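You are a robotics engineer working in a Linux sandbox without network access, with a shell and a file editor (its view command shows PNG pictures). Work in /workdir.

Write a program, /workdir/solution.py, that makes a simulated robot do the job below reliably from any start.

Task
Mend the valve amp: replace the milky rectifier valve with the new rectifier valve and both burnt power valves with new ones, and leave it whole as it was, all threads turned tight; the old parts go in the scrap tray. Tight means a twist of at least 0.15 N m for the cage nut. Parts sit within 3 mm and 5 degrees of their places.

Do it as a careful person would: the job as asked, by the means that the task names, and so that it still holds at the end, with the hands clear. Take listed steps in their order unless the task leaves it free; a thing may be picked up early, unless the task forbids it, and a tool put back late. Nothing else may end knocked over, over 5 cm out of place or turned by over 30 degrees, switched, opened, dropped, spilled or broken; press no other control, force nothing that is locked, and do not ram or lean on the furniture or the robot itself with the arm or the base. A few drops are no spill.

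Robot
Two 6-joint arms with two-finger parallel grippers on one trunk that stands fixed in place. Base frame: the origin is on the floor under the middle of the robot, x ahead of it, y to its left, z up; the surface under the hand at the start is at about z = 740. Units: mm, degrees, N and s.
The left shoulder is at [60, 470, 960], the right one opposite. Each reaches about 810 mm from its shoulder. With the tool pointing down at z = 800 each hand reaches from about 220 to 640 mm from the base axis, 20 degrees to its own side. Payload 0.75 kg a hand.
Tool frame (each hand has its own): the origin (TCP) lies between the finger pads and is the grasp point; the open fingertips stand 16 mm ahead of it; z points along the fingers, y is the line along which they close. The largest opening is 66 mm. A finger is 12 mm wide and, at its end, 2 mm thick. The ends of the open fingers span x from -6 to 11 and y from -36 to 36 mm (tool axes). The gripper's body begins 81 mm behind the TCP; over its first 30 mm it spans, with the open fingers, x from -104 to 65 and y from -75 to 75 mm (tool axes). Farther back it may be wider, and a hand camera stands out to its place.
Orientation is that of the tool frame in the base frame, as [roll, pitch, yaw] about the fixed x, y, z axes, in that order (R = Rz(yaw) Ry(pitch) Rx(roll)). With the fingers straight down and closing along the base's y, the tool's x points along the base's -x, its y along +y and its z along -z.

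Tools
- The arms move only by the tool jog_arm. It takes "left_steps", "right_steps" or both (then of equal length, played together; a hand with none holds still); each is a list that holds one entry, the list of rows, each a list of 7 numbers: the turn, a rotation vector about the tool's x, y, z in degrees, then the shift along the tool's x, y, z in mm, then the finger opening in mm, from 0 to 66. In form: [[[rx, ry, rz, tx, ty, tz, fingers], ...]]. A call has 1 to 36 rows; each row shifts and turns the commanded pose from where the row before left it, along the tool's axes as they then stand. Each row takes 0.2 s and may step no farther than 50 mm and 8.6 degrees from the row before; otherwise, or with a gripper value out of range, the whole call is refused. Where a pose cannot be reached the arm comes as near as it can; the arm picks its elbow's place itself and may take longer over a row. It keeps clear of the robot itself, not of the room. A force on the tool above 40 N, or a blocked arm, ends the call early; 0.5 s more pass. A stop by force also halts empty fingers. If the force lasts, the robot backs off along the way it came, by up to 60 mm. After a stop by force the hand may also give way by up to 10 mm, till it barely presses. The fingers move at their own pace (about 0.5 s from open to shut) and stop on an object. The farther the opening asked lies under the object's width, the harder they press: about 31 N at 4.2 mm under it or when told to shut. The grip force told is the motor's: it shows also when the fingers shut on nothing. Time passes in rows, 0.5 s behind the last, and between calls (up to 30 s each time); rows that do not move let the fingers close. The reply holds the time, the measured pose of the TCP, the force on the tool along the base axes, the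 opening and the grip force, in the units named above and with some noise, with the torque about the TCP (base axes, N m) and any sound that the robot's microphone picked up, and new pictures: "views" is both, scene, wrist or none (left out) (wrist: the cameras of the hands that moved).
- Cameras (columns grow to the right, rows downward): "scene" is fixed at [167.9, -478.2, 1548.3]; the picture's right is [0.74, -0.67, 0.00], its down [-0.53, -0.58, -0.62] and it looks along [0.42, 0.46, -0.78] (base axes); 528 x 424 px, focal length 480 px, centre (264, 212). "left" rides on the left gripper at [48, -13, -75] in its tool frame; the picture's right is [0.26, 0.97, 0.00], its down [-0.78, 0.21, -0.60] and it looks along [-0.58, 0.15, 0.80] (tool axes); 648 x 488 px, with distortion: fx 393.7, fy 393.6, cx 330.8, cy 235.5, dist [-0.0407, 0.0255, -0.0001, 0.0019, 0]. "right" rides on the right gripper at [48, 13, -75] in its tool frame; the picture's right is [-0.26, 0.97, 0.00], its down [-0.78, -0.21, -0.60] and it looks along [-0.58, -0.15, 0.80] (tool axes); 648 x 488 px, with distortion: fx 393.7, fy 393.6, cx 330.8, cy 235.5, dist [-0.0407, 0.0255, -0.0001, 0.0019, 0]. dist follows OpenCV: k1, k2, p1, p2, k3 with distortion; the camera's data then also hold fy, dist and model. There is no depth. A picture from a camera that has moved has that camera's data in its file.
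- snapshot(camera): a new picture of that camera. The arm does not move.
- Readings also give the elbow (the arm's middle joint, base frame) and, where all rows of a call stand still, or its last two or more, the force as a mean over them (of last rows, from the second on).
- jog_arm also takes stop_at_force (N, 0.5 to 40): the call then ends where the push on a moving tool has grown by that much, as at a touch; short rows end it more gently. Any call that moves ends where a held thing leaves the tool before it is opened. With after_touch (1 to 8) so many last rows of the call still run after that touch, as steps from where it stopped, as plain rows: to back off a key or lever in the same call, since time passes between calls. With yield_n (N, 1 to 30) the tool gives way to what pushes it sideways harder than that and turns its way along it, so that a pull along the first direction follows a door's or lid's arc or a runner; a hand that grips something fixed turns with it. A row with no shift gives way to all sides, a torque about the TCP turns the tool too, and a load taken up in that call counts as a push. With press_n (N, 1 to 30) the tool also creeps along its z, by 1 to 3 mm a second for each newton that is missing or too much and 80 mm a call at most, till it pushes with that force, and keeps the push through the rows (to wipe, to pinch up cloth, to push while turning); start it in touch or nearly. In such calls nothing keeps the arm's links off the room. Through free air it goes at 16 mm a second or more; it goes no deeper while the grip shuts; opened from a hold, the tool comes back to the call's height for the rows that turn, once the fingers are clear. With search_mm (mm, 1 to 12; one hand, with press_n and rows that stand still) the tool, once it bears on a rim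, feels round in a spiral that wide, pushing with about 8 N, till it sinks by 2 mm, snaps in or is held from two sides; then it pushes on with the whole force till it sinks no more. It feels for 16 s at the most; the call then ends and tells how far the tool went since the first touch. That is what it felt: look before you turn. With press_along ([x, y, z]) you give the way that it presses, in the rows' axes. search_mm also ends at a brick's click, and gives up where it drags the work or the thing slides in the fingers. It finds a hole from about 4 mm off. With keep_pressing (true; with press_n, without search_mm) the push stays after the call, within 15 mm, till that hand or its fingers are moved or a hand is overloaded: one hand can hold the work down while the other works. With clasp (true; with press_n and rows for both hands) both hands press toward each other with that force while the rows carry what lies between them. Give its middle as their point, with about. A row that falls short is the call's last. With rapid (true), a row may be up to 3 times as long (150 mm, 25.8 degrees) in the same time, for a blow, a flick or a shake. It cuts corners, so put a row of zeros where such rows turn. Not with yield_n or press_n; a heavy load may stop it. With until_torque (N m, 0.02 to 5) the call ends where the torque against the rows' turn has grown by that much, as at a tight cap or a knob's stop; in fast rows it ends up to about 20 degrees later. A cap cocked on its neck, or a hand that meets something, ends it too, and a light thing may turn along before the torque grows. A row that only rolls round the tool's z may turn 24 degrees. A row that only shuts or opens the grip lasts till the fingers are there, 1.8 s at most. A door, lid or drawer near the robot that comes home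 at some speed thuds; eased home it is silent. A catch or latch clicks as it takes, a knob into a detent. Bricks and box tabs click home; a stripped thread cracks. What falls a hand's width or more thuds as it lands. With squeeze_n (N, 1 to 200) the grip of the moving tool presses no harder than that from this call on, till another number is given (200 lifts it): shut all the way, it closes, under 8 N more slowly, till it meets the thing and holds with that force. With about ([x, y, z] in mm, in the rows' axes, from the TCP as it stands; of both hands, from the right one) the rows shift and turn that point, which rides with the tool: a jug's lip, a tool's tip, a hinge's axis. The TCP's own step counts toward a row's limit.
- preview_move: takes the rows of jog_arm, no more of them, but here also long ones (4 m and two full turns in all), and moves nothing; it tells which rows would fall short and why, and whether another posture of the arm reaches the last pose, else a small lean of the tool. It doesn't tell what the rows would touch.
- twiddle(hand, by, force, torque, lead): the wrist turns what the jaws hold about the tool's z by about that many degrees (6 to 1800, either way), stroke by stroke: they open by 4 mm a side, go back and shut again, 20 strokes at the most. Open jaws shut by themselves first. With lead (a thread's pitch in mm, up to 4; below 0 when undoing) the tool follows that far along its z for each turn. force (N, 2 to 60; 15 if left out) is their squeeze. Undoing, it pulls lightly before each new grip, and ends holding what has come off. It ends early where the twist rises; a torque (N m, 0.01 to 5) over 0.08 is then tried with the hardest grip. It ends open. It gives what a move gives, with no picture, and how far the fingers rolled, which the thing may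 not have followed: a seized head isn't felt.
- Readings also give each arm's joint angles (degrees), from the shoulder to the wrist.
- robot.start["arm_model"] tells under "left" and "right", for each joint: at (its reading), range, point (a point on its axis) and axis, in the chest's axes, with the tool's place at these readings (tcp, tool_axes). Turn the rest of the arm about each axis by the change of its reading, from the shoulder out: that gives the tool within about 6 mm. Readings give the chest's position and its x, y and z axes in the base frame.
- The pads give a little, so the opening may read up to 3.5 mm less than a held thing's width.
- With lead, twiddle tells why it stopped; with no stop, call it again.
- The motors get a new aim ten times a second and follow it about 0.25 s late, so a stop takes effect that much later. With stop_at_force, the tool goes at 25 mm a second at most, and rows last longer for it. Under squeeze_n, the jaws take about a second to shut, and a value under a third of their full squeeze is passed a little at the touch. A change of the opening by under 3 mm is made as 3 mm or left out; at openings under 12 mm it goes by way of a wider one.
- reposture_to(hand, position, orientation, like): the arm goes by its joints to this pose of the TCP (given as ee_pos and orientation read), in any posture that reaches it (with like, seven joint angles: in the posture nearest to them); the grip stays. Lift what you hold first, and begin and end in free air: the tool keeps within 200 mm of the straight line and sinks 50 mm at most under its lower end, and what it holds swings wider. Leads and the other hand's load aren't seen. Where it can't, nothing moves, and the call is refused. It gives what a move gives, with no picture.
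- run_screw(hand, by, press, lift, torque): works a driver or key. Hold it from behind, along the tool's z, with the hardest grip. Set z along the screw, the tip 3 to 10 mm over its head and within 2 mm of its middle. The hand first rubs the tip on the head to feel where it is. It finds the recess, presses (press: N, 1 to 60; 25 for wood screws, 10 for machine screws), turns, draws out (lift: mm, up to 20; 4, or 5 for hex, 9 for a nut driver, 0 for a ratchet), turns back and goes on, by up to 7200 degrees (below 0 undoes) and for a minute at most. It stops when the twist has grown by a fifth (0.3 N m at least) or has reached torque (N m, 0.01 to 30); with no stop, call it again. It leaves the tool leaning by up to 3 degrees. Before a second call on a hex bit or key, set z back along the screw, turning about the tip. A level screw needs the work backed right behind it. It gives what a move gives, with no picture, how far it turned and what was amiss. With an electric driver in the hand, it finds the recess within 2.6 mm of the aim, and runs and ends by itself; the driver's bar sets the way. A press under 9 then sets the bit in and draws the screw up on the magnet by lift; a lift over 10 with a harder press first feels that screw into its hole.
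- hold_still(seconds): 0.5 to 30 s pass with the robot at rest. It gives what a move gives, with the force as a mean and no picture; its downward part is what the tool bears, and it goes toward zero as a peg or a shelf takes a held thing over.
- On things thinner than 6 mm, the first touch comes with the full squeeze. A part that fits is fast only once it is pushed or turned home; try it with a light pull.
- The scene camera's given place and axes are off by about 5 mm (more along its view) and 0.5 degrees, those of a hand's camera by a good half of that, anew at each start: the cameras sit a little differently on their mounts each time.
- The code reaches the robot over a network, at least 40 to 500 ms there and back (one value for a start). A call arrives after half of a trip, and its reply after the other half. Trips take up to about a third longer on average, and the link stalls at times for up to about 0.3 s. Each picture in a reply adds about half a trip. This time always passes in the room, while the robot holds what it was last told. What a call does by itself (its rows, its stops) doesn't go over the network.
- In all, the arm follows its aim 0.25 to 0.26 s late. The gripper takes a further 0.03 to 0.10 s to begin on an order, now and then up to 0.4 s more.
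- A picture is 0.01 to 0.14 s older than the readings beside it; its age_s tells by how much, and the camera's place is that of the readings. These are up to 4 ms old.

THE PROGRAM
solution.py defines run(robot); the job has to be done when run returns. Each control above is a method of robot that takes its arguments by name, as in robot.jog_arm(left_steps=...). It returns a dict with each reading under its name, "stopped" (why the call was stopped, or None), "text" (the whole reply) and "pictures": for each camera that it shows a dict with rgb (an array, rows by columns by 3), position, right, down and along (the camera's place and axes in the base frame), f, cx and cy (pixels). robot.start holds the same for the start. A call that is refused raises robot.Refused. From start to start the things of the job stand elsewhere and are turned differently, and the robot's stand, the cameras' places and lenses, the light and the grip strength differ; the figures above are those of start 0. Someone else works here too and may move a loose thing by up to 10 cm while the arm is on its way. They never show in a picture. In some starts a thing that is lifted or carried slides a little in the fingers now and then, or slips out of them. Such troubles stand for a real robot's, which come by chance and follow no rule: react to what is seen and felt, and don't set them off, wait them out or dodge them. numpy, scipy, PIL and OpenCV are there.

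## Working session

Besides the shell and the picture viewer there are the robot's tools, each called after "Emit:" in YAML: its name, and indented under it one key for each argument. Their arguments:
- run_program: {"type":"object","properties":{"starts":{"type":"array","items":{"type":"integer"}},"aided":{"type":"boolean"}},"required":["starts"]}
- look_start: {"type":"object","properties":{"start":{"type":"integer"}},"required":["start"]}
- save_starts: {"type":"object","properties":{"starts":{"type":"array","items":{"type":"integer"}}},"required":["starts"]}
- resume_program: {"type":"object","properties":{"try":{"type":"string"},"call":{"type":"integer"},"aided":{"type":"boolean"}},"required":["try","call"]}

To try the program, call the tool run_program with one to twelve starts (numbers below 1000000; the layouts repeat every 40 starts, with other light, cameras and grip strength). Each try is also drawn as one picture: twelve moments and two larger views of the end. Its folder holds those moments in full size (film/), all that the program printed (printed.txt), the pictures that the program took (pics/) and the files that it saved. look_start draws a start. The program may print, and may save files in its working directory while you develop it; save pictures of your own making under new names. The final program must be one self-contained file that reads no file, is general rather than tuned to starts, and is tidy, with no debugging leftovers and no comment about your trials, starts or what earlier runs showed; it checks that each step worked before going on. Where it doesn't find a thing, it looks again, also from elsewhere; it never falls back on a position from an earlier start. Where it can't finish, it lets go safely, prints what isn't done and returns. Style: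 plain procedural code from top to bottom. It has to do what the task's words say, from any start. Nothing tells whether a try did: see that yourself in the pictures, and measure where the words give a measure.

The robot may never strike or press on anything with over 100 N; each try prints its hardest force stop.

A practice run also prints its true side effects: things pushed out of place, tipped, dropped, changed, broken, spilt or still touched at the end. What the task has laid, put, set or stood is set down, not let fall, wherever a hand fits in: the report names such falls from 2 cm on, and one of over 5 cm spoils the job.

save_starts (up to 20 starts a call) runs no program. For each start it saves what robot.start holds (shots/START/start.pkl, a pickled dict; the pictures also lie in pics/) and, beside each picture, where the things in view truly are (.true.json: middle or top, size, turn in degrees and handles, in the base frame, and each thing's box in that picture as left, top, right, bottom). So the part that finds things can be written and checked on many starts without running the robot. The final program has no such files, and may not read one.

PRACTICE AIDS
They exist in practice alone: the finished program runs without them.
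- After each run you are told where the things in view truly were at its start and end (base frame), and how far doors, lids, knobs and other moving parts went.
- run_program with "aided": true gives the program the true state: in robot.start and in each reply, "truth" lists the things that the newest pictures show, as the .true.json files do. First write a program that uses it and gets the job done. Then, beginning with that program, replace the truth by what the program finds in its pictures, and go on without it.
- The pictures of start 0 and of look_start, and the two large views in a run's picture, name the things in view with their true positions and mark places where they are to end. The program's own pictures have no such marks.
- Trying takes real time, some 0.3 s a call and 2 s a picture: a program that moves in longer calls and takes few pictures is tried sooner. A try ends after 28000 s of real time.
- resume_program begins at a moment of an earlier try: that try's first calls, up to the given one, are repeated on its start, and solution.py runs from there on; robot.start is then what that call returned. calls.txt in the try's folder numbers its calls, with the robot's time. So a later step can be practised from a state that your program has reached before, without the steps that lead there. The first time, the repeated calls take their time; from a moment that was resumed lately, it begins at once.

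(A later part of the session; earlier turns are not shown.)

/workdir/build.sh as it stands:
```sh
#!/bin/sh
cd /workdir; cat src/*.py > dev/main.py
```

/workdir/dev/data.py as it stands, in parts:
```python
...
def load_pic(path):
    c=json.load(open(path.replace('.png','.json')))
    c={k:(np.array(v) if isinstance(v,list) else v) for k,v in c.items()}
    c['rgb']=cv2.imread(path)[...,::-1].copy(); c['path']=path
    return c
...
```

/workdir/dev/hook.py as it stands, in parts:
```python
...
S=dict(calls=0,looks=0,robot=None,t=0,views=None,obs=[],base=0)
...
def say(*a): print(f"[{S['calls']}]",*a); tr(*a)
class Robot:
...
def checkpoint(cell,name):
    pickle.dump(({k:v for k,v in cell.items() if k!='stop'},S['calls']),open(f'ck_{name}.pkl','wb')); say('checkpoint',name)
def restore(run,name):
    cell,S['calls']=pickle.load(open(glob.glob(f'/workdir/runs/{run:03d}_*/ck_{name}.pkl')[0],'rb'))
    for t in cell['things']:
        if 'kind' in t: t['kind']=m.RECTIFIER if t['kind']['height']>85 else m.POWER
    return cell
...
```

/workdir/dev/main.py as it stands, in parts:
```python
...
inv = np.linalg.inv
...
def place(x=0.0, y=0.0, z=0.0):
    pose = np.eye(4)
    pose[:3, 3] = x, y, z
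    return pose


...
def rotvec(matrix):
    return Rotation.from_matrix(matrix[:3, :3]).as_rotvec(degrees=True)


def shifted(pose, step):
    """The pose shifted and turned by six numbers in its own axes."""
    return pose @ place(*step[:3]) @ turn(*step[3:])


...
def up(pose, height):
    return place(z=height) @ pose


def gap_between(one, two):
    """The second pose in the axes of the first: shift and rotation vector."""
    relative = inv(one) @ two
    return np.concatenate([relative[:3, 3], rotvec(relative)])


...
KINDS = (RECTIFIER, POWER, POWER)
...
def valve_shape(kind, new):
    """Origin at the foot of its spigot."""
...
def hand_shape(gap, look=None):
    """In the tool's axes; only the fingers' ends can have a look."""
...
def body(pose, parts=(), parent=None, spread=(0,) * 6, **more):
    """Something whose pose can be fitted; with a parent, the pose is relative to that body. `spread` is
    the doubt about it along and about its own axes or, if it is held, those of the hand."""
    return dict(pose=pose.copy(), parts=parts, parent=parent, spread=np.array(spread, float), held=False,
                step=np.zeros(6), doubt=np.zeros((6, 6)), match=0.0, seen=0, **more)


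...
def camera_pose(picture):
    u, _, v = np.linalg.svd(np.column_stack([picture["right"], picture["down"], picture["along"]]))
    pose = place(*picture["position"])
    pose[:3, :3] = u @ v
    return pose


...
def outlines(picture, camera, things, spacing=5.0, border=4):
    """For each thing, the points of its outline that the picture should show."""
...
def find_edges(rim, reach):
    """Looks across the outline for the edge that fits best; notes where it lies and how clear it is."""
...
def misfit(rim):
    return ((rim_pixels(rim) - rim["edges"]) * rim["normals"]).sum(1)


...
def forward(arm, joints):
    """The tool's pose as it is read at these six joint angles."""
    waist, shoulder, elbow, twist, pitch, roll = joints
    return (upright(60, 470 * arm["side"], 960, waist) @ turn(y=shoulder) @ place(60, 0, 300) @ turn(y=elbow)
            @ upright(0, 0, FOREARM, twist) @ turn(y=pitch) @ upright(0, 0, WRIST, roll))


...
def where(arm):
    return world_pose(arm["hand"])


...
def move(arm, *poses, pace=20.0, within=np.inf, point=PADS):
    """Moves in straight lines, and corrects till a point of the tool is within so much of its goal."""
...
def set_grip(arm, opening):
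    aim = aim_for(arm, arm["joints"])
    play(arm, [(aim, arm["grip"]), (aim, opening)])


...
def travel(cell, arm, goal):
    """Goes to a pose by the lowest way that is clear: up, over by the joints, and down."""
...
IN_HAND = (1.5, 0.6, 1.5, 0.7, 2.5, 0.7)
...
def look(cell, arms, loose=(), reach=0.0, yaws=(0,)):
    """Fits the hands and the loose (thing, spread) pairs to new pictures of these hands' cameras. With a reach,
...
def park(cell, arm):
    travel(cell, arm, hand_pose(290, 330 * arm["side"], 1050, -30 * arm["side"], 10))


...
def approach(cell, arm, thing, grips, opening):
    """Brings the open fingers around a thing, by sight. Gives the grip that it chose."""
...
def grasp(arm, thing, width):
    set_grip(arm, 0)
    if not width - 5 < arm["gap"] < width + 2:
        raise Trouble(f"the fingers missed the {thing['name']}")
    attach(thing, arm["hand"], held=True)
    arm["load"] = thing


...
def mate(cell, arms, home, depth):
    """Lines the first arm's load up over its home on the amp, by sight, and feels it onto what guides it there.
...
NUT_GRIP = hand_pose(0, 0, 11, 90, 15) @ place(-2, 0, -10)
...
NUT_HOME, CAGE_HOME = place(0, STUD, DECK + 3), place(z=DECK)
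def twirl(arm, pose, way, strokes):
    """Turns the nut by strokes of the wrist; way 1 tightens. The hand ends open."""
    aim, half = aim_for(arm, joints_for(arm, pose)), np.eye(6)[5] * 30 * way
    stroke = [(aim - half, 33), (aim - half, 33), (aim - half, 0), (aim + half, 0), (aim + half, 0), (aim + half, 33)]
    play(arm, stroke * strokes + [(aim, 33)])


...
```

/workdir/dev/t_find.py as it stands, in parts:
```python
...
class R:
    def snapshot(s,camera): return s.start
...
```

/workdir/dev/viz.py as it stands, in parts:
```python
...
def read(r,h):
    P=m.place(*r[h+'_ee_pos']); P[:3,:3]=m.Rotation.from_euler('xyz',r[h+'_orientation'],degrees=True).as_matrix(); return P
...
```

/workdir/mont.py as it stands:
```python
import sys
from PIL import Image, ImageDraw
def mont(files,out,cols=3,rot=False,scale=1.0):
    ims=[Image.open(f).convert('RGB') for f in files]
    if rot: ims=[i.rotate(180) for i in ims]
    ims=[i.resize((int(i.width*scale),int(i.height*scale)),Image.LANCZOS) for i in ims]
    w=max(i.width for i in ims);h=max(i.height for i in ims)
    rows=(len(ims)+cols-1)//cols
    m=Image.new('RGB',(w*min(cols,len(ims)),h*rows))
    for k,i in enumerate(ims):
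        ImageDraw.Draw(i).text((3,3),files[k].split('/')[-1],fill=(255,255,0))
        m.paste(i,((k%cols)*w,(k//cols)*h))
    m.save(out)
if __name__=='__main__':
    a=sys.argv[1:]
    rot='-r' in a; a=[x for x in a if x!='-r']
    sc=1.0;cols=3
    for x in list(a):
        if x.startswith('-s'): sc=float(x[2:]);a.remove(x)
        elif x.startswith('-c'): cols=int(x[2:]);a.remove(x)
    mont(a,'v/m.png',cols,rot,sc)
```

```bash
cd /workdir && cat > dev/chk.py <<'E'
import sys,pickle,numpy as np; sys.path.insert(0,'/workdir/dev')
import main as m
np.set_printoptions(precision=2,suppress=True,linewidth=200)
for run in ('020_start2','020_start3'):
    obs=pickle.load(open(f'runs/{run}/obs.pkl','rb')); pl=pickle.load(open(f'runs/{run}/plays.pkl','rb'))
    for n,side in (('right',-1),('left',1)):
        arm=dict(side=side); D=[]
        for o in obs:
            if n in o['arms']:
                p=[p for p in pl if p['name']==n and p['call']<o['call']][-1]
                if o['call']-p['call']<=2: D.append(m.gap_between(m.forward(arm,p['joints']),m.forward(arm,o['arms'][n]['joints'])))
        D=np.array(D); print(run,n,len(D),np.median(D,0),D.std(0))
E
python3 dev/chk.py
python3 - <<'E'
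import pickle,numpy as np,sys
sys.path.insert(0,'/workdir/dev'); import main as m
from scipy.spatial.transform import Rotation
np.set_printoptions(precision=2,suppress=True,linewidth=200)
for s in range(8):
    st=pickle.load(open(f'/workdir/shots/{s}/start.pkl','rb'))
    o=[]
    for n in('left','right'):
        P=m.place(*st[n+'_ee_pos']); P[:3,:3]=Rotation.from_euler('xyz',st[n+'_orientation'],degrees=True).as_matrix()
        M=m.inv(P)@m.camera_pose(st['pictures'][n]); o+= [M[:3,3],m.rotvec(M)]
    print(s,*o)
E
```

```text
020_start2 right 37 [-0.64 -0.15  0.45 -0.06  0.04 -0.03] [0.22 0.18 0.18 0.03 0.03 0.04]
020_start2 left 13 [-0.12  0.74  0.16  0.01 -0.04 -0.02] [0.26 0.54 0.14 0.04 0.03 0.02]
020_start3 right 35 [-0.05  0.92 -0.26 -0.14  0.05  0.07] [0.25 0.24 0.14 0.05 0.04 0.04]
020_start3 left 14 [ 0.69  0.31 -0.04 -0.06 -0.19 -0.09] [0.47 0.8  0.28 0.1  0.08 0.03]
0 [ 47.31 -12.23 -73.5 ] [-31.14 -23.92  72.46] [ 48.83  12.26 -74.86] [-25.68 -33.3  100.85]
1 [ 47.89 -12.33 -73.88] [-31.09 -23.85  72.45] [ 48.35  12.28 -74.87] [-25.6  -33.34 100.7 ]
2 [ 47.99 -13.6  -73.82] [-31.12 -23.95  72.44] [ 48.33  13.26 -75.18] [-25.69 -33.42 100.78]
3 [ 47.36 -12.11 -73.48] [-30.96 -23.93  72.44] [ 48.52  12.35 -75.07] [-25.59 -33.35 100.74]
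4 [ 47.39 -13.59 -73.44] [-31.18 -24.08  72.32] [ 48.87  13.02 -75.34] [-25.69 -33.43 100.63]
5 [ 48.49 -11.83 -73.58] [-31.19 -23.88  72.42] [ 48.2  12.5 -74.8] [-25.7  -33.27 100.78]
6 [ 48.69 -13.76 -73.77] [-31.1  -23.98  72.42] [ 48.    13.43 -74.89] [-25.64 -33.38 100.8 ]
7 [ 47.51 -12.6  -73.73] [-31.21 -24.07  72.49] [ 48.46  12.67 -75.27] [-25.8  -33.45 100.76]
```

```bash
cd /workdir
python3 - <<'E'
import re
p='/workdir/dev/hook.py'; s=open(p).read()
s=s.replace("""def restore(run,name):
    cell,S['calls']=pickle.load(open(glob.glob(f'/workdir/runs/{run:03d}_*/ck_{name}.pkl')[0],'rb'))""","""def restore(run,name):
    cell,S['calls']=pickle.load(open(f'/workdir/runs/{run}/ck_{name}.pkl','rb')); cell['stop']=lambda n: checkpoint(cell,n)""")
open(p,'w').write(s)
E
cat > solution.py <<'E'
import sys; sys.path.insert(0,'/workdir/dev')
import hook; from hook import say,checkpoint,rel,truth,tr,S
from main import *
import main as m
def run(robot):
    robot=hook.Robot(robot)
    cell=hook.restore('020_start3','cageon'); A=cell['amp']['pose']; R=cell['right']; L=cell['left']; nut=cell['nut']
    R['told_mount']=shifted(np.eye(4),[-0.05,0.92,-0.26,-0.14,0.05,0.07])@R['told_mount']
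    cell['cage']['pose']=CAGE_HOME
    m.matches=lambda thing,least=12: thing["match"] > 0.45 and thing["match"] * thing["seen"] > least
    park(cell,L)
    approach(cell,R,nut,[NUT_GRIP],36)
    grasp(R,nut,24)
    m.move(R,up(where(R),25),pace=10)
    m.look(cell,[R],[(nut,IN_HAND)])
    travel(cell,R,A@up(NUT_HOME,40)@inv(nut['pose']))
    checkpoint(cell,'nuthover')
    goal=mate(cell,[R],NUT_HOME,12.5)
    checkpoint(cell,'nutmate')
    def t(tag):
        r=robot.snapshot(camera='right'); say(tag,[(x.get('centre',x.get('top')),x.get('yaw'),x.get('tilt')) for x in r['truth'] if 'cage nut' in x['name'] or 'thumb' in x['name']], gap_between(A@NUT_HOME,where(R)@nut['pose']))
    print([x['name'] for x in S['truth']])
    t('mated')
    pose=where(R)
    m.set_grip(R,33); t('let go')
    for i in range(3):
        twirl(R,A@up(NUT_HOME,6-i*0.5)@NUT_GRIP,1,4); t('turned')
    checkpoint(cell,'nutturned')
E
./build.sh
```

```text
(no output)
```

Emit:
resume_program:
  try: "020_start3"
  call: 382
  aided: true

```text
start 3: the program crashed; ended at 940 s after 21 calls; force stops 1, the hardest at 44 N; side effects: va nut is still touched; picture: runs/021_start3/film.png
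truly, at the start (base frame, mm): valve cage middle [501.0, -50.0, 854.0], turned -90.0 degrees; new rectifier valve middle [508.0, -266.0, 789.0], turned -79.0 degrees; new power valve middle [445.0, -279.0, 785.0], turned -79.0 degrees; new power valve middle [382.0, -291.0, 785.0], turned -79.0 degrees; cage nut middle [501.0, -174.0, 806.0], turned -90.0 degrees; milky rectifier valve middle [501.0, 7.0, 841.0], turned -90.0 degrees; burnt power valve middle [501.0, -50.0, 837.0], turned -90.0 degrees; burnt power valve middle [501.0, -107.0, 837.0], turned -90.0 degrees; scrap tray top [537.0, 230.0, 744.0], turned -90.0 degrees; valve holder middle [445.0, -279.0, 748.0], turned -79.0 degrees; valve amplifier middle [540.0, -50.0, 800.0], turned -90.0 degrees; scrap tray middle [537.0, 230.0, 755.0], turned -90.0 degrees
truly, at the end (base frame, mm): valve cage middle [501.0, -50.0, 854.0], turned -90.0 degrees; new rectifier valve middle [501.0, 7.0, 841.0], turned -91.0 degrees; new power valve middle [500.0, -50.0, 838.0], turned -91.0 degrees; new power valve middle [500.0, -107.0, 838.0], turned -90.0 degrees; cage nut middle [279.0, -108.0, 749.0], turned 177.0 degrees; milky rectifier valve middle [537.0, 272.0, 761.0], turned 77.0 degrees; burnt power valve middle [538.0, 232.0, 759.0], turned 79.0 degrees; burnt power valve middle [535.0, 192.0, 759.0], turned 87.0 degrees; scrap tray top [537.0, 230.0, 744.0], turned -90.0 degrees; valve holder middle [463.0, -274.0, 748.0], turned -79.0 degrees; valve amplifier middle [539.0, -50.0, 800.0], turned -90.0 degrees; power plug middle [310.0, 515.0, 746.0], turned 80.0 degrees; power plug middle [310.0, 555.0, 746.0], turned -60.0 degrees; power lead middle [409.0, 535.0, 743.0]; scrap tray middle [537.0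, 230.0, 755.0], turned -90.0 degrees; power plug middle [310.0, 590.0, 746.0], turned 80.0 degrees
[387] look failed in sight
Traceback (most recent call last):
  File "solution.py", line 12, in run
    approach(cell,R,nut,[NUT_GRIP],36)
    ~~~~~~~~^^^^^^^^^^^^^^^^^^^^^^^^^^
  File "/workdir/dev/main.py", line 931, in approach
    move(arm, world_pose(thing) @ grip, pace=10, within=1.3)
    ~~~~^^^^^^^^^^^^^^^^^^^^^^^^^^^^^^^^^^^^^^^^^^^^^^^^^^^^
  File "/workdir/dev/main.py", line 647, in move
    follow(arm, straight(arm, where(arm), poses, pace))
    ~~~~~~^^^^^^^^^^^^^^^^^^^^^^^^^^^^^^^^^^^^^^^^^^^^^
  File "/workdir/dev/main.py", line 633, in follow
    play(arm, steps + steps[-1:] * 3 + [(aim_for(arm, path[-1]), arm["grip"])], rest=1)
    ~~~~^^^^^^^^^^^^^^^^^^^^^^^^^^^^^^^^^^^^^^^^^^^^^^^^^^^^^^^^^^^^^^^^^^^^^^^^^^^^^^^
  File "/workdir/dev/hook.py", line 86, in play
    _play(arm,steps,*a,**k)
    ~~~~~^^^^^^^^^^^^^^^^^^
  File "/workdir/dev/main.py", line 586, in play
    raise Trouble(f"the {arm['name']} arm was stopped: {reply['stopped'] or 'out of reach'}")
main.Trouble: the right arm was stopped: stopped in row 4 (right hand): the force on the tool passed its limit at 44 N (the readings are from after the stop); the commanded pose is now the measured one
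```

```bash
cd /workdir && cat runs/021_start3/trace.txt | cut -c1-220; ls runs/021_start3/*.jpg; cat f.sh; ./f.sh 21_3
```

```text
[383 898s] travel<park l 17  [ 311.1  332.  1055.5] F [1.1 0.6 0.9] Tz -0.06 gap 65.8  
[384 903s] travel<approach r 18  [ 371.6 -118.6  823.5] F [ 2.8  1.6 -0.4] Tz 0.04 gap 65.9  
[385 903s] LOOK sight ok amp 0.97/155 r[-2.2  0.6 -0.6 -0.5 -0.4 -0. ] nut 0.94/51 d[ 0.2 -0.2  0.   0.   0.   0.1] 1.8s
[386 905s] move<approach r 7  [ 371.9 -113.7  786.9] F [ 0.7  0.3 -0.6] Tz 0.02 gap 65.9  
[387 905s] LOOK sight FAILED amp 0.96/112 r[ 0.3  0.5  0.6 -0.  -0.  -0. ] nut 0.00/64 d[0. 0. 0. 0. 0. 0.] 1.6s
[388 909s] move<approach r 8  [ 370.6 -124.1  827.4] F [ 1.8  1.6 -0.6] Tz 0.04 gap 65.9  
[389 913s] travel<find r 20  [ 250.  -176.9 1017.9] F [ 0.1 -0.7 -0.1] Tz -0.02 gap 65.9  
[390 913s] LOOK find ok amp 0.97/175 r[-2.8  0.5 -1.6 -0.1  0.1 -0.1] nut 0.86/21 d[-90.3  -0.5   0.    0.    0.   10.3] 3.2s
[391 921s] travel<approach r 21  [ 286.2 -127.1  817.6] F [-0.3  0.5 -1.3] Tz 0.01 gap 65.9  
[392 921s] LOOK sight ok amp 0.86/7 r[ 3.1  0.3 -0.6 -0.1  0.   0.4] nut 0.94/50 d[-0.8  1.   0.   0.   0.   0.1] 1.2s
[393 923s] move<approach r 7  [ 284.  -111.7  784.3] F [ 0.6 -0.5 -1.7] Tz -0.01 gap 65.9  
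[394 923s] LOOK sight ok amp 0.00/0 r[-0.4  0.5  0.6 -0.  -0.  -0.1] nut 0.92/65 d[-0.1  0.   0.   0.   0.   0.2] 0.9s
[395 925s] set_grip<approach r 4  [ 283.5 -110.8  784.7] F [ 0.   0.3 -0.2] Tz 0.02 gap 36.0  
[396 928s] move<approach r 9  [ 283.2 -103.1  757.5] F [-1.1 -1.6  1.4] Tz 0.03 gap 36.0  
[397 930s] move<approach r 6  [ 284.2 -102.   756.6] F [-2.  -6.6 12. ] Tz 0.12 gap 36.3  
[398 932s] move<approach r 6  [ 284.1 -101.9  756.6] F [ 0.3 -7.1 11.2] Tz 0.18 gap 36.3  
[399 933s] move<approach r 6  [ 284.4 -102.1  756.5] F [-0.6 -8.5 17.1] Tz 0.12 gap 36.4  
[400 935s] move<approach r 6  [ 284.3 -102.   756.6] F [-0.8 -8.6 17.3] Tz 0.14 gap 36.3  
[401 937s] move<approach r 6  [ 284.4 -101.9  756.5] F [ 1.7 -9.9 24.6] Tz 0.24 gap 36.4  
[402 939s] move<approach r 6  [ 284.3 -102.   756.5] F [-0.9 -7.9 20. ] Tz 0.16 gap 36.3  
[403 940s] move<approach r 6  [ 284.2 -102.1  756.6] F [-1.  -1.7  6.3] Tz 0.01 gap 36.3 stopped in row 4 (right hand): the force on the tool passed its limit at 44 N (the readings are from after the stop); the commanded
runs/021_start3/fit_385_0.jpg
runs/021_start3/fit_387_0.jpg
runs/021_start3/fit_390_0.jpg
runs/021_start3/fit_392_0.jpg
runs/021_start3/fit_394_0.jpg
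#!/bin/sh
# usage: f.sh run_start [calls...] [run_start calls...]  -> montage of fit overlays
f=""; for c in "$@"; do case $c in *_*) d=runs/$(printf %03d ${c%_*})_start${c#*_};; *) f="$f $(ls $d/fit_$(printf %03d $c)_*.jpg)";; esac; done
python3 mont.py -c3 $fTraceback (most recent call last):
  File "/workdir/mont.py", line 21, in <module>
    mont(a,'v/m.png',cols,rot,sc)
    ~~~~^^^^^^^^^^^^^^^^^^^^^^^^^
  File "/workdir/mont.py", line 7, in mont
    w=max(i.width for i in ims);h=max(i.height for i in ims)
ValueError: max() iterable argument is empty
```

View /workdir/v/m.png

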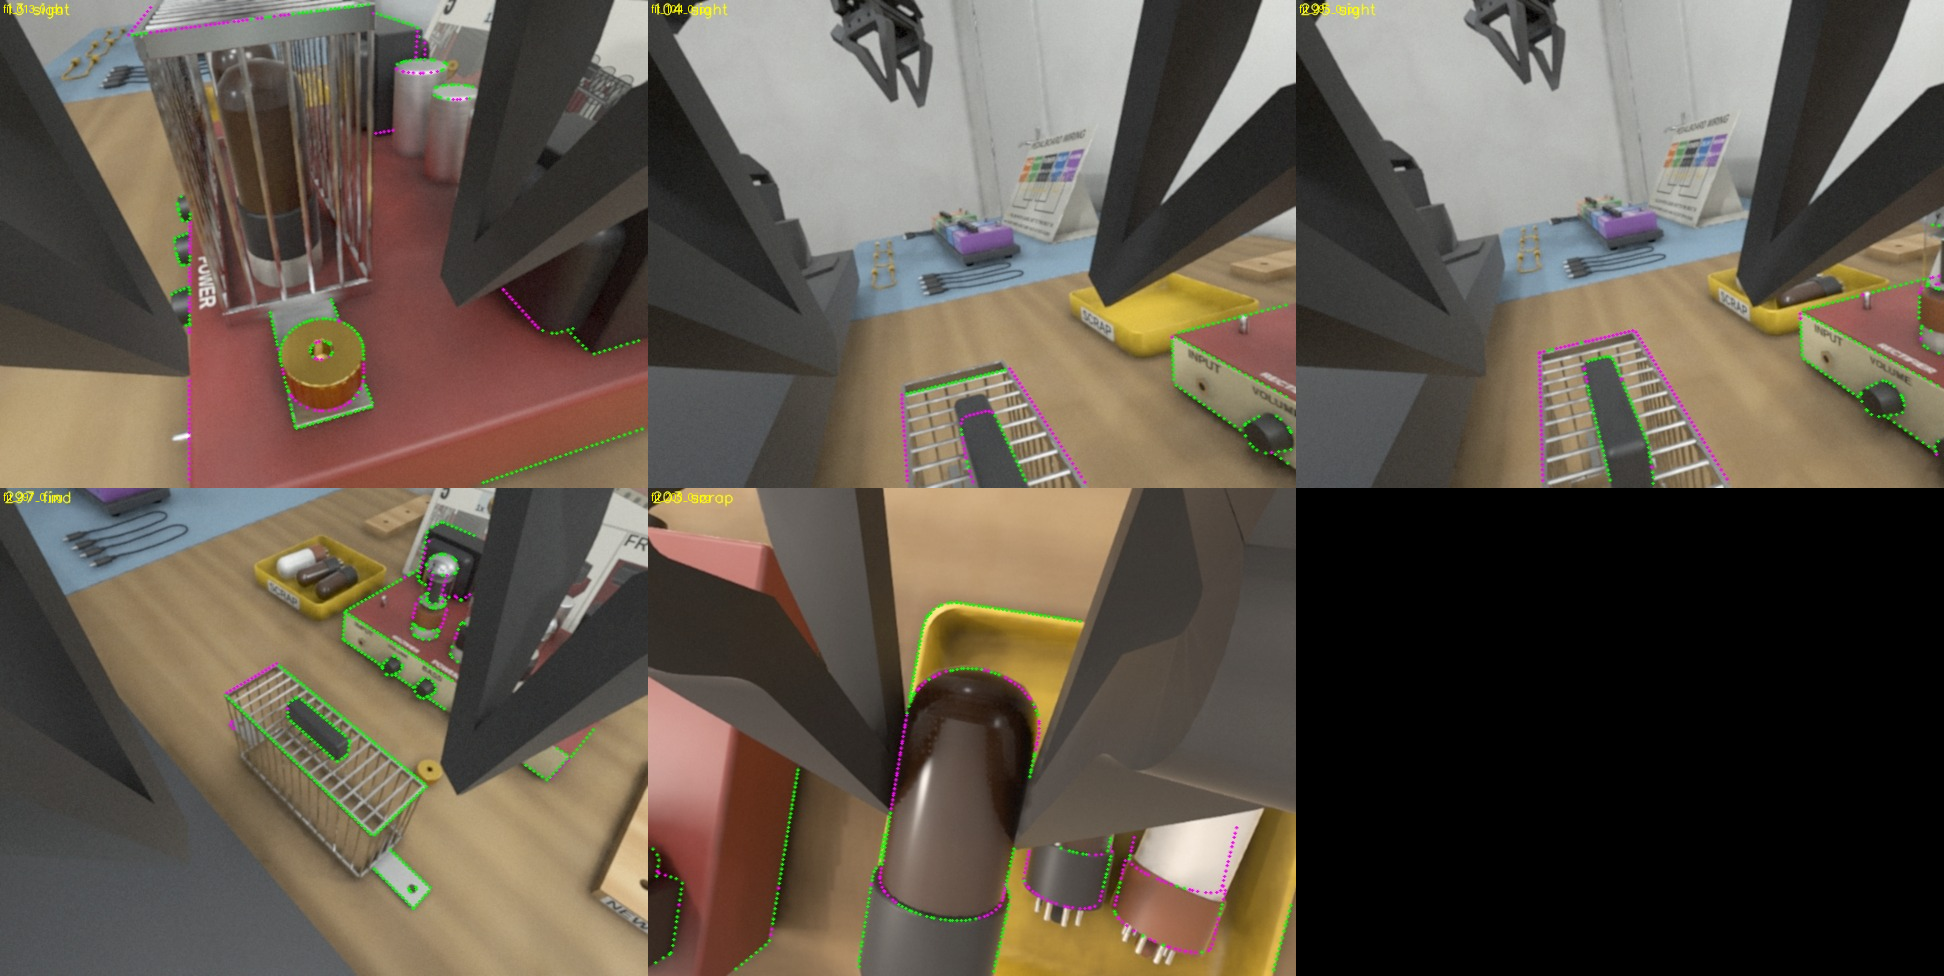

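```bash
cd /workdir && ./f.sh 21_3 385 387 390 392 394 && python3 mont.py -c3 runs/021_start3/fit_*.jpg $(ls runs/021_start3/film/* | tail -1)
```

```text
(no output)
```

View /workdir/v/m.png

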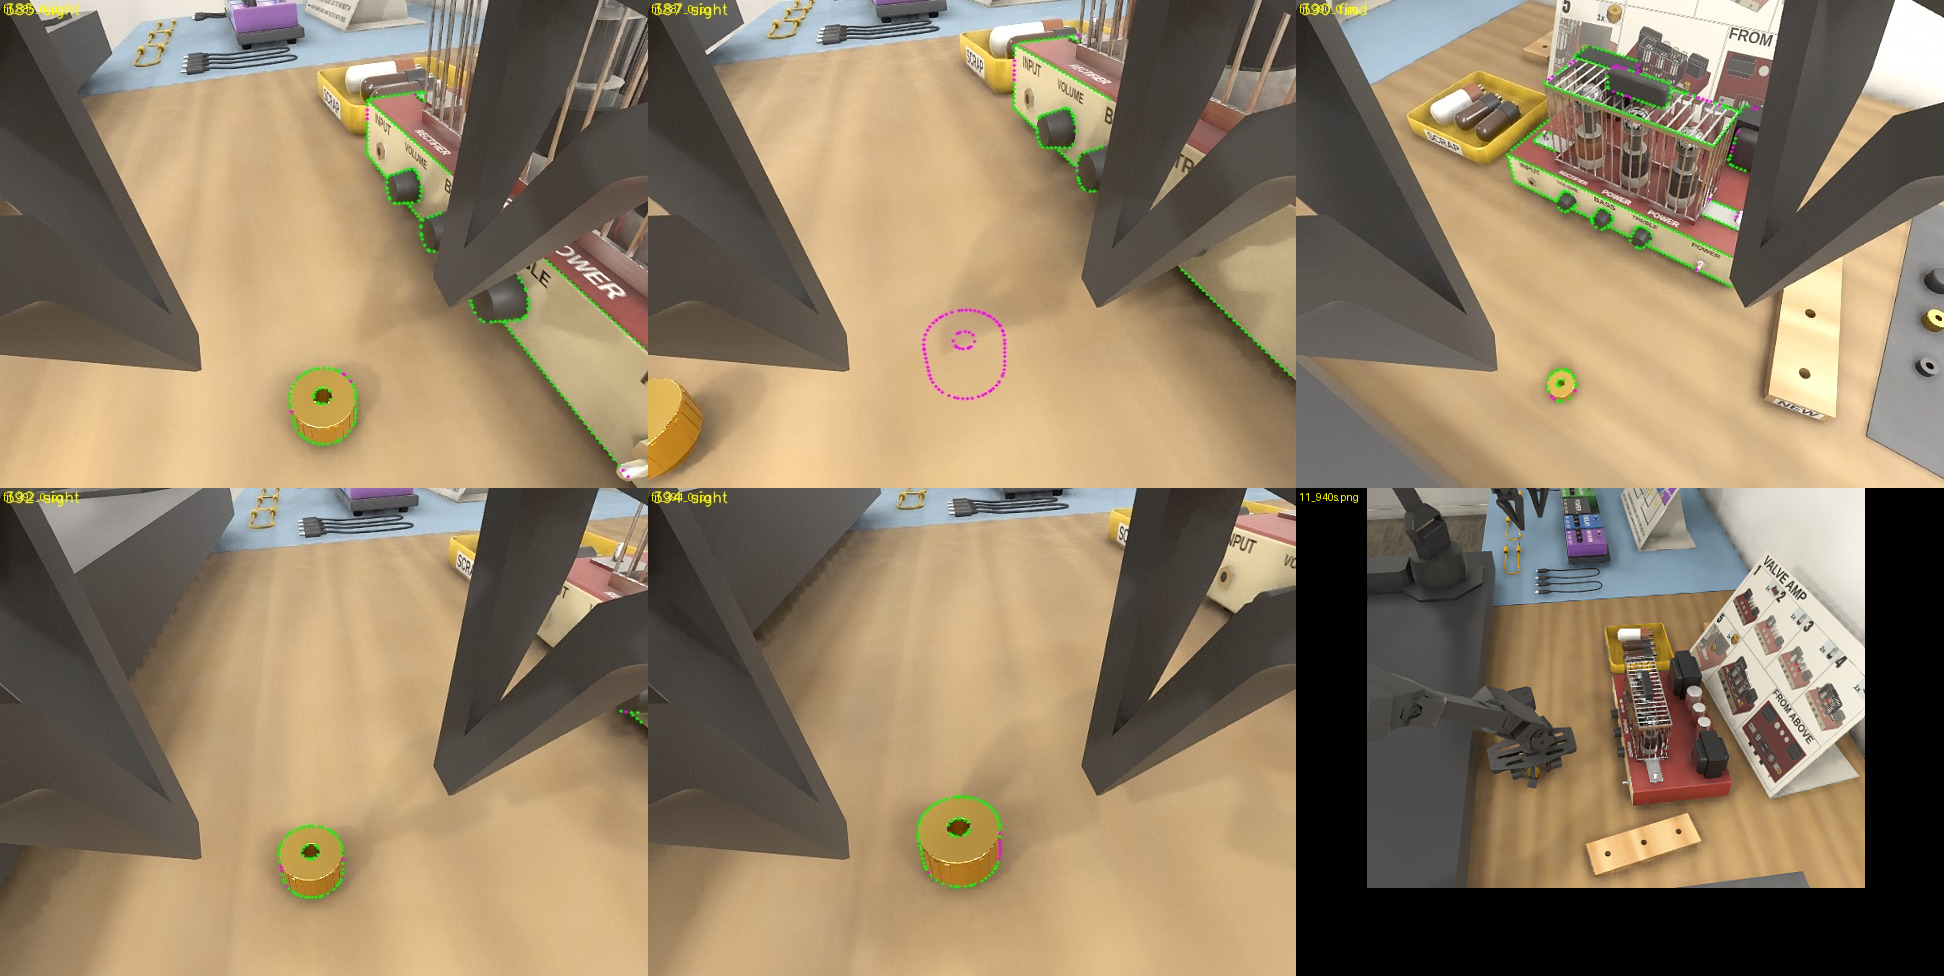

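```bash
cd /workdir
cat dev/data.py dev/viz.py | head -90; cat dev/dry.py | head -70
```

```text
import numpy as np, pickle, glob, json, os, cv2
from kin import *
np.set_printoptions(precision=2,suppress=True,linewidth=200)
def rundir(n): return glob.glob(f'/workdir/runs/{int(n):03d}_*')[0]
def load_pic(path):
    c=json.load(open(path.replace('.png','.json')))
    c={k:(np.array(v) if isinstance(v,list) else v) for k,v in c.items()}
    c['rgb']=cv2.imread(path)[...,::-1].copy(); c['path']=path
    return c
def load_run(n):
    d=rundir(n); log=pickle.load(open(d+'/log.pkl','rb'))
    files={c:sorted(glob.glob(f'{d}/pics/*_{c}.png')) for c in ('left','right','scene')}
    for r in log:
        for c,p in r['pictures'].items():
            p['path']=files[c].pop(0)
    return log
def rgb(p): return cv2.imread(p['path'])[...,::-1].copy()
def campose(c):
    R=np.column_stack([c['right'],c['down'],c['along']]); u,_,v=np.linalg.svd(R)
    return T(u@v,c['position'])
def proj(c,C,P):
    Q=(np.asarray(P,float).reshape(-1,3)-C[:3,3])@C[:3,:3]
    x=Q[:,0]/Q[:,2];y=Q[:,1]/Q[:,2]
    k1,k2,p1,p2,k3=c.get('dist',np.zeros(5)); r2=x*x+y*y; k=1+k1*r2+k2*r2*r2
    xd=x*k+2*p1*x*y+p2*(r2+2*x*x); yd=y*k+p1*(r2+2*y*y)+2*p2*x*y
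    return np.stack([c['f']*xd+c['cx'],c.get('fy',c['f'])*yd+c['cy']],1)
def nudge(M,v,about=None):
    R=Rot.from_rotvec(np.radians(v[3:6])).as_matrix(); a=M[:3,3] if about is None else about
    return T(R@M[:3,:3],a+R@(M[:3,3]-a)+v[:3])
def load_obs(n):
    d=rundir(n); obs=pickle.load(open(d+'/obs.pkl','rb'))
    files={c:sorted(glob.glob(f'{d}/pics/*_{c}.png')) for c in ('left','right')}
    for o in obs[::-1]:
        for c in o['arms']: o['arms'][c]['path']=files[c].pop()
    return {o['call']:o for o in obs}
import main as m, cv2, numpy as np
from data import load_run, load_pic, rgb, rundir
def draw(view,scale=1,rot=True,gamma=.75,text='',crop=None):
    pic,cam,things=view
    im=((pic['rgb'][...,::-1]/255.)**gamma*255).astype('uint8')
    im=cv2.resize(im,None,fx=scale,fy=scale,interpolation=cv2.INTER_CUBIC)
    for rim in m.outlines(pic,cam,things,4.0 if scale<2 else 3.):
        m.find_edges(rim,2); ok=rim['clear']*(abs(m.misfit(rim))<1.2)>.3
        for p,o in zip(m.rim_pixels(rim),ok):
            cv2.circle(im,tuple(int(a) for a in np.rint(((p+.5)*scale-.5)*16)),16,(0,255,0) if o else (255,0,255),-1,cv2.LINE_AA,4)
    if crop is not None:
        c=m.project(pic,m.carry(m.inv(m.world_pose(cam)),np.array(crop[0],float)))*scale; w=crop[1]
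        im=cv2.getRectSubPix(im,(w,w),(float(round(c[0])),float(round(c[1]))))
    if rot and 'dist' in pic: im=im[::-1,::-1].copy()
    cv2.putText(im,text,(4,14),0,.5,(0,255,255),1,cv2.LINE_AA)
    return im
def sheet(ims,cols=3,out='/workdir/v/m.png'):
    h=max(i.shape[0] for i in ims);w=max(i.shape[1] for i in ims);cols=min(cols,len(ims))
    M=np.zeros((h*((len(ims)+cols-1)//cols),w*cols,3),'uint8')
    for k,i in enumerate(ims): M[k//cols*h:k//cols*h+i.shape[0],k%cols*w:k%cols*w+i.shape[1]]=i
    cv2.imwrite(out,M)
def pic_of(r,h):
    p=dict(r['pictures'][h]); 
    if 'rgb' not in p: p['rgb']=rgb(p)
    return p
def read(r,h):
    P=m.place(*r[h+'_ee_pos']); P[:3,:3]=m.Rotation.from_euler('xyz',r[h+'_orientation'],degrees=True).as_matrix(); return P
def fitdims(make,dims,names,rounds=(4,3,2,2),sig=3.):
    """make(dims) sets the parts of all bodies and returns the views; fits named dims and all free poses"""
    for reach in rounds:
        views=make(dims); free=m.moving_parts(views)
        rims=[r for v in views for r in m.outlines(*v,4.)]
        for r in rims: m.find_edges(r,reach)
        # which part and which weights each point belongs to
        for r in rims:
            own=[]
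            for P in r['points']: own.append(None)
            A=np.concatenate([s['points'][s['ends'][:,0]] for s in r['thing']['parts']]);B=np.concatenate([s['points'][s['ends'][:,1]] for s in r['thing']['parts']])
            off=np.cumsum([0]+[len(s['points']) for s in r['thing']['parts']])
            E=np.concatenate([s['ends']+o for s,o in zip(r['thing']['parts'],off)])
            D=B-A;L=(D*D).sum(1)+1e-12
            t=np.clip(((r['points'][:,None]-A)*D).sum(2)/L,0,1)
            d=np.linalg.norm(r['points'][:,None]-A-t[...,None]*D,axis=2);k=d.argmin(1)
            r['ij']=E[k];r['t']=t[np.arange(len(k)),k][:,None]
        def setpts():
            for r in rims:
                P=np.concatenate([s['points'] for s in r['thing']['parts']])
                r['points']=P[r['ij'][:,0]]*(1-r['t'])+P[r['ij'][:,1]]*r['t']
        meas=lambda: np.concatenate([m.misfit(r) for r in rims])
        e=meas(); cols=[]
        offs=np.cumsum([0]+[len(r['points']) for r in rims])
        def dep(t,b):
            while t is not None:
                if t is b: return True
                t=t['parent']
"""kinematic dry run of the job: ideal arms, looks always succeed"""
import sys,pickle,time; sys.path.insert(0,'/workdir/dev')
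import main as m; from main import *
np.set_printoptions(precision=0,suppress=True,linewidth=200)
def dry_cell(hx=-17,hy=-252,hyaw=13,start=0,warp=None):
    class R: pass
    r=R(); r.start=pickle.load(open(f'/workdir/shots/{start}/start.pkl','rb'))
    arms=new_arm(r,'left'),new_arm(r,'right')
    cell=dict(left=arms[0],right=arms[1],things=[a['hand'] for a in arms],stop=lambda n:None)
    amp=cell['amp']=body(place(501,-50,740),amp_shape(),name='amp')
    cell["cage"] = body(place(z=DECK), cage_shape(), amp, name="cage")
    cell["nut"] = body(place(0, STUD, DECK + 3), nut_shape(), amp, name="nut")
    cell["old"] = [body(place(0, y, SEATED), valve_shape(kind, False), amp, name="old valve", kind=kind) for y, kind in zip(SOCKETS, KINDS)]
    A=amp['pose']; tray=cell['tray']=body(A@place(36,280,0),tray_shape(),name='tray')
    holder=cell['holder']=body(A@upright(hx,hy,0,hyaw),holder_shape(),name='holder')
    cell['new']=[body(place(x,0,4),valve_shape(k,True),holder,name='new valve',kind=k) for x,k in zip(SLOTS,KINDS)]
    cell["things"] += [amp, cell["cage"], cell["nut"], *cell["old"],tray,holder,*cell['new']]
    for a in arms:
        a['lag']*=0
        if warp is not None: a['warp'][:9]=warp.normal(size=9)*([2.5]*6+[6,6,3]); set_joints(a,forward(a,a['joints']))
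    return cell
LOG=[]
def play(arm,steps,rest=2,**k):
    f=sys._getframe(1); n=[]
    while f and f.f_code.co_filename.endswith('main.py'): n.append(f.f_code.co_name); f=f.f_back
    poses=[true_pose(arm,j) for j,_ in steps]
    c=clearance(CELL[0],arm,poses).min() if CHECK else 0
    set_joints(arm,forward(arm,steps[-1][0])); arm['aim']=forward(arm,steps[-1][0]); arm['grip']=steps[-1][1]
    arm['gap']=max(steps[-1][1],WIDTH[0]); arm['hand']['parts']=hand_shape(arm['gap']); arm['force']=np.zeros(3)
    LOG.append(f"{arm['name'][0]} {'<'.join(x for x in n if x!='follow')} n={len(steps)} top={max(p[2,3] for p in poses):.0f} {where(arm)[:3,3]} q{arm['joints']} c={c:.0f}")
def look(cell,arms,loose=(),*a,**k):
    for t in cell['things']: t['match'],t['seen']=1,100
    return True
_grasp=m.grasp
def grasp(arm,t,w): WIDTH[0]=w-1; _grasp(arm,t,w)
def pull(arm,h,most): move(arm,up(where(arm),h)); return True
def lower(arm,pose,most=15): move(arm,pose)
WIDTH=[23]; CELL=[None]; CHECK=True
m.play=play; m.look=look; m.grasp=grasp; m.pull=pull; m.lower=lower; m.learn_lag=lambda *a:None; m.print=lambda *a:None
if __name__=='__main__':
    cell=CELL[0]=dry_cell(); L,R=cell['left'],cell['right']; t=time.time()
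    try:
        find(cell,L,cell['tray']); find(cell,R,cell['holder']); park(cell,L); take_nut_off(cell); take_cage_off(cell); park(cell,R)
        for v,o in zip(cell['old'],(37,0,-37)): scrap(cell,v,o)
        for v,y in zip(cell['new'],SOCKETS): fit_valve(cell,v,y)
        park(cell,L); put_cage_on(cell)
    finally:
        print('\n'.join(l for l in LOG if 'travel' in l or ('c=-' in l and 'set_grip' not in l and 'push' not in l))); print(time.time()-t)
```

```bash
cd /workdir && cat > dev/ev.py <<'E'
"""rebuild the looks of a run with the current shapes"""
import sys,pickle,glob,numpy as np; sys.path.insert(0,'/workdir/dev')
import main as m; from data import load_pic; import viz
np.set_printoptions(precision=1,suppress=True,linewidth=200)
def shape(n):
    if n[:3] in('old','new'): return m.valve_shape(m.KINDS[int(n[3])],n[:3]=='new')
    return getattr(m,n+'_shape')()
def load(run):
    d='/workdir/runs/'+run; obs=pickle.load(open(d+'/obs.pkl','rb'))
    files={c:sorted(glob.glob(f'{d}/pics/*_{c}.png')) for c in ('left','right')}
    for o in obs[::-1]:
        for c in o['arms']: o['arms'][c]['path']=files[c].pop()
    return obs
def build(o):
    hands={n:m.body(p,m.hand_shape(g),name=n) for n,(p,g) in o['hands'].items()}
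    things={n:m.body(p,shape(n),name=n) for n,p in o['things'].items() if n!='?'}
    al=[*hands.values(),*things.values()]
    return [(load_pic(a['path']),m.body(a['mount'],parent=hands[n]),al) for n,a in o['arms'].items()],hands,things
def parts_stats(views,things):
    out={}
    for n,t in things.items():
        ps=t['parts']
        for i,s in enumerate(ps):
            if s['look'] is None: continue
            t['parts']=[q if q is s else dict(q,look=None) for q in ps]
            keep={k:x['parts'] for k,x in things.items() if x is not t}
            for k in keep: things[k]['parts']=[dict(q,look=None) for q in keep[k]]
            for v in views:
                for r in m.outlines(*v):
                    m.find_edges(r,2); h=r['clear']*(abs(m.misfit(r))<1.2); out.setdefault((n,i),[]).append((h.sum(),len(h)))
            for k in keep: things[k]['parts']=keep[k]
        t['parts']=ps
    return out
if __name__=='__main__':
    from multiprocessing import Pool
    def one(o):
        if not o['ok']: return {}
        v,h,t=build(o); return parts_stats(v,t)
    obs=[o for r in sys.argv[1:] for o in load(r)]
    res=Pool(2).map(one,obs); T={}
    for r in res:
        for (n,i),x in r.items(): T.setdefault((n[:3]+('R' if n[3:]=='0' else 'P') if n[:3] in('old','new') else n,i),[]).extend(x)
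    for k in sorted(T):
        x=np.array(T[k]); big=x[x[:,1]>=15]; s=big[:,0]/big[:,1] if len(big) else [0]
        print(k,int(x[:,1].sum()),f'{x[:,0].sum()/x[:,1].sum():.2f}','p10 %.2f'%np.percentile(s,10))
E
time python3 dev/ev.py 020_start2 020_start3 | column -c 200
```

```text
bash: column: command not found
Exception ignored on flushing sys.stdout:
BrokenPipeError: [Errno 32] Broken pipe

real	0m5.856s
user	0m10.684s
sys	0m0.395s
```

```bash
cd /workdir && python3 dev/ev.py 020_start2 020_start3 | paste - - -
```

```text
('amp', 1) 3875 0.87 p10 0.71	('amp', 2) 5136 0.92 p10 0.73	('amp', 4) 2510 0.52 p10 0.20
('amp', 5) 1823 0.80 p10 0.59	('amp', 6) 1679 0.58 p10 0.17	('amp', 7) 893 0.80 p10 0.30
('amp', 9) 504 0.76 p10 0.77	('amp', 11) 1328 0.76 p10 0.60	('amp', 13) 927 0.84 p10 0.76
('amp', 15) 707 0.83 p10 0.69	('amp', 16) 722 0.96 p10 0.88	('amp', 17) 749 0.97 p10 0.94
('amp', 18) 754 0.98 p10 1.00	('amp', 19) 691 0.94 p10 0.77	('amp', 20) 27 0.76 p10 0.00
('amp', 21) 814 0.84 p10 0.73	('amp', 22) 91 0.93 p10 0.00	('amp', 23) 923 0.76 p10 0.57
('amp', 24) 147 0.99 p10 0.00	('cage', 1) 1721 0.58 p10 0.34	('cage', 2) 2832 0.83 p10 0.54
('cage', 3) 377 0.96 p10 1.00	('cage', 4) 32 0.97 p10 0.00	('cage', 5) 283 0.83 p10 0.61
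('cage', 6) 27 1.00 p10 0.00	('holder', 0) 856 0.79 p10 0.60	('newP', 1) 1757 0.72 p10 0.61
('newP', 3) 2173 0.59 p10 0.36	('newP', 4) 1294 0.79 p10 0.44	('newP', 5) 1307 0.67 p10 0.60
('newR', 1) 1862 0.41 p10 0.04	('newR', 3) 1671 0.69 p10 0.54	('newR', 4) 1173 0.96 p10 0.92
('newR', 5) 1243 0.72 p10 0.59	('nut', 1) 485 0.74 p10 0.59	('nut', 2) 117 0.86 p10 1.00
('oldP', 1) 621 0.76 p10 0.43	('oldP', 2) 1844 0.68 p10 0.47	('oldR', 1) 355 0.47 p10 0.18
('oldR', 2) 951 0.70 p10 0.14	('tray', 0) 1677 0.96 p10 0.81	
```

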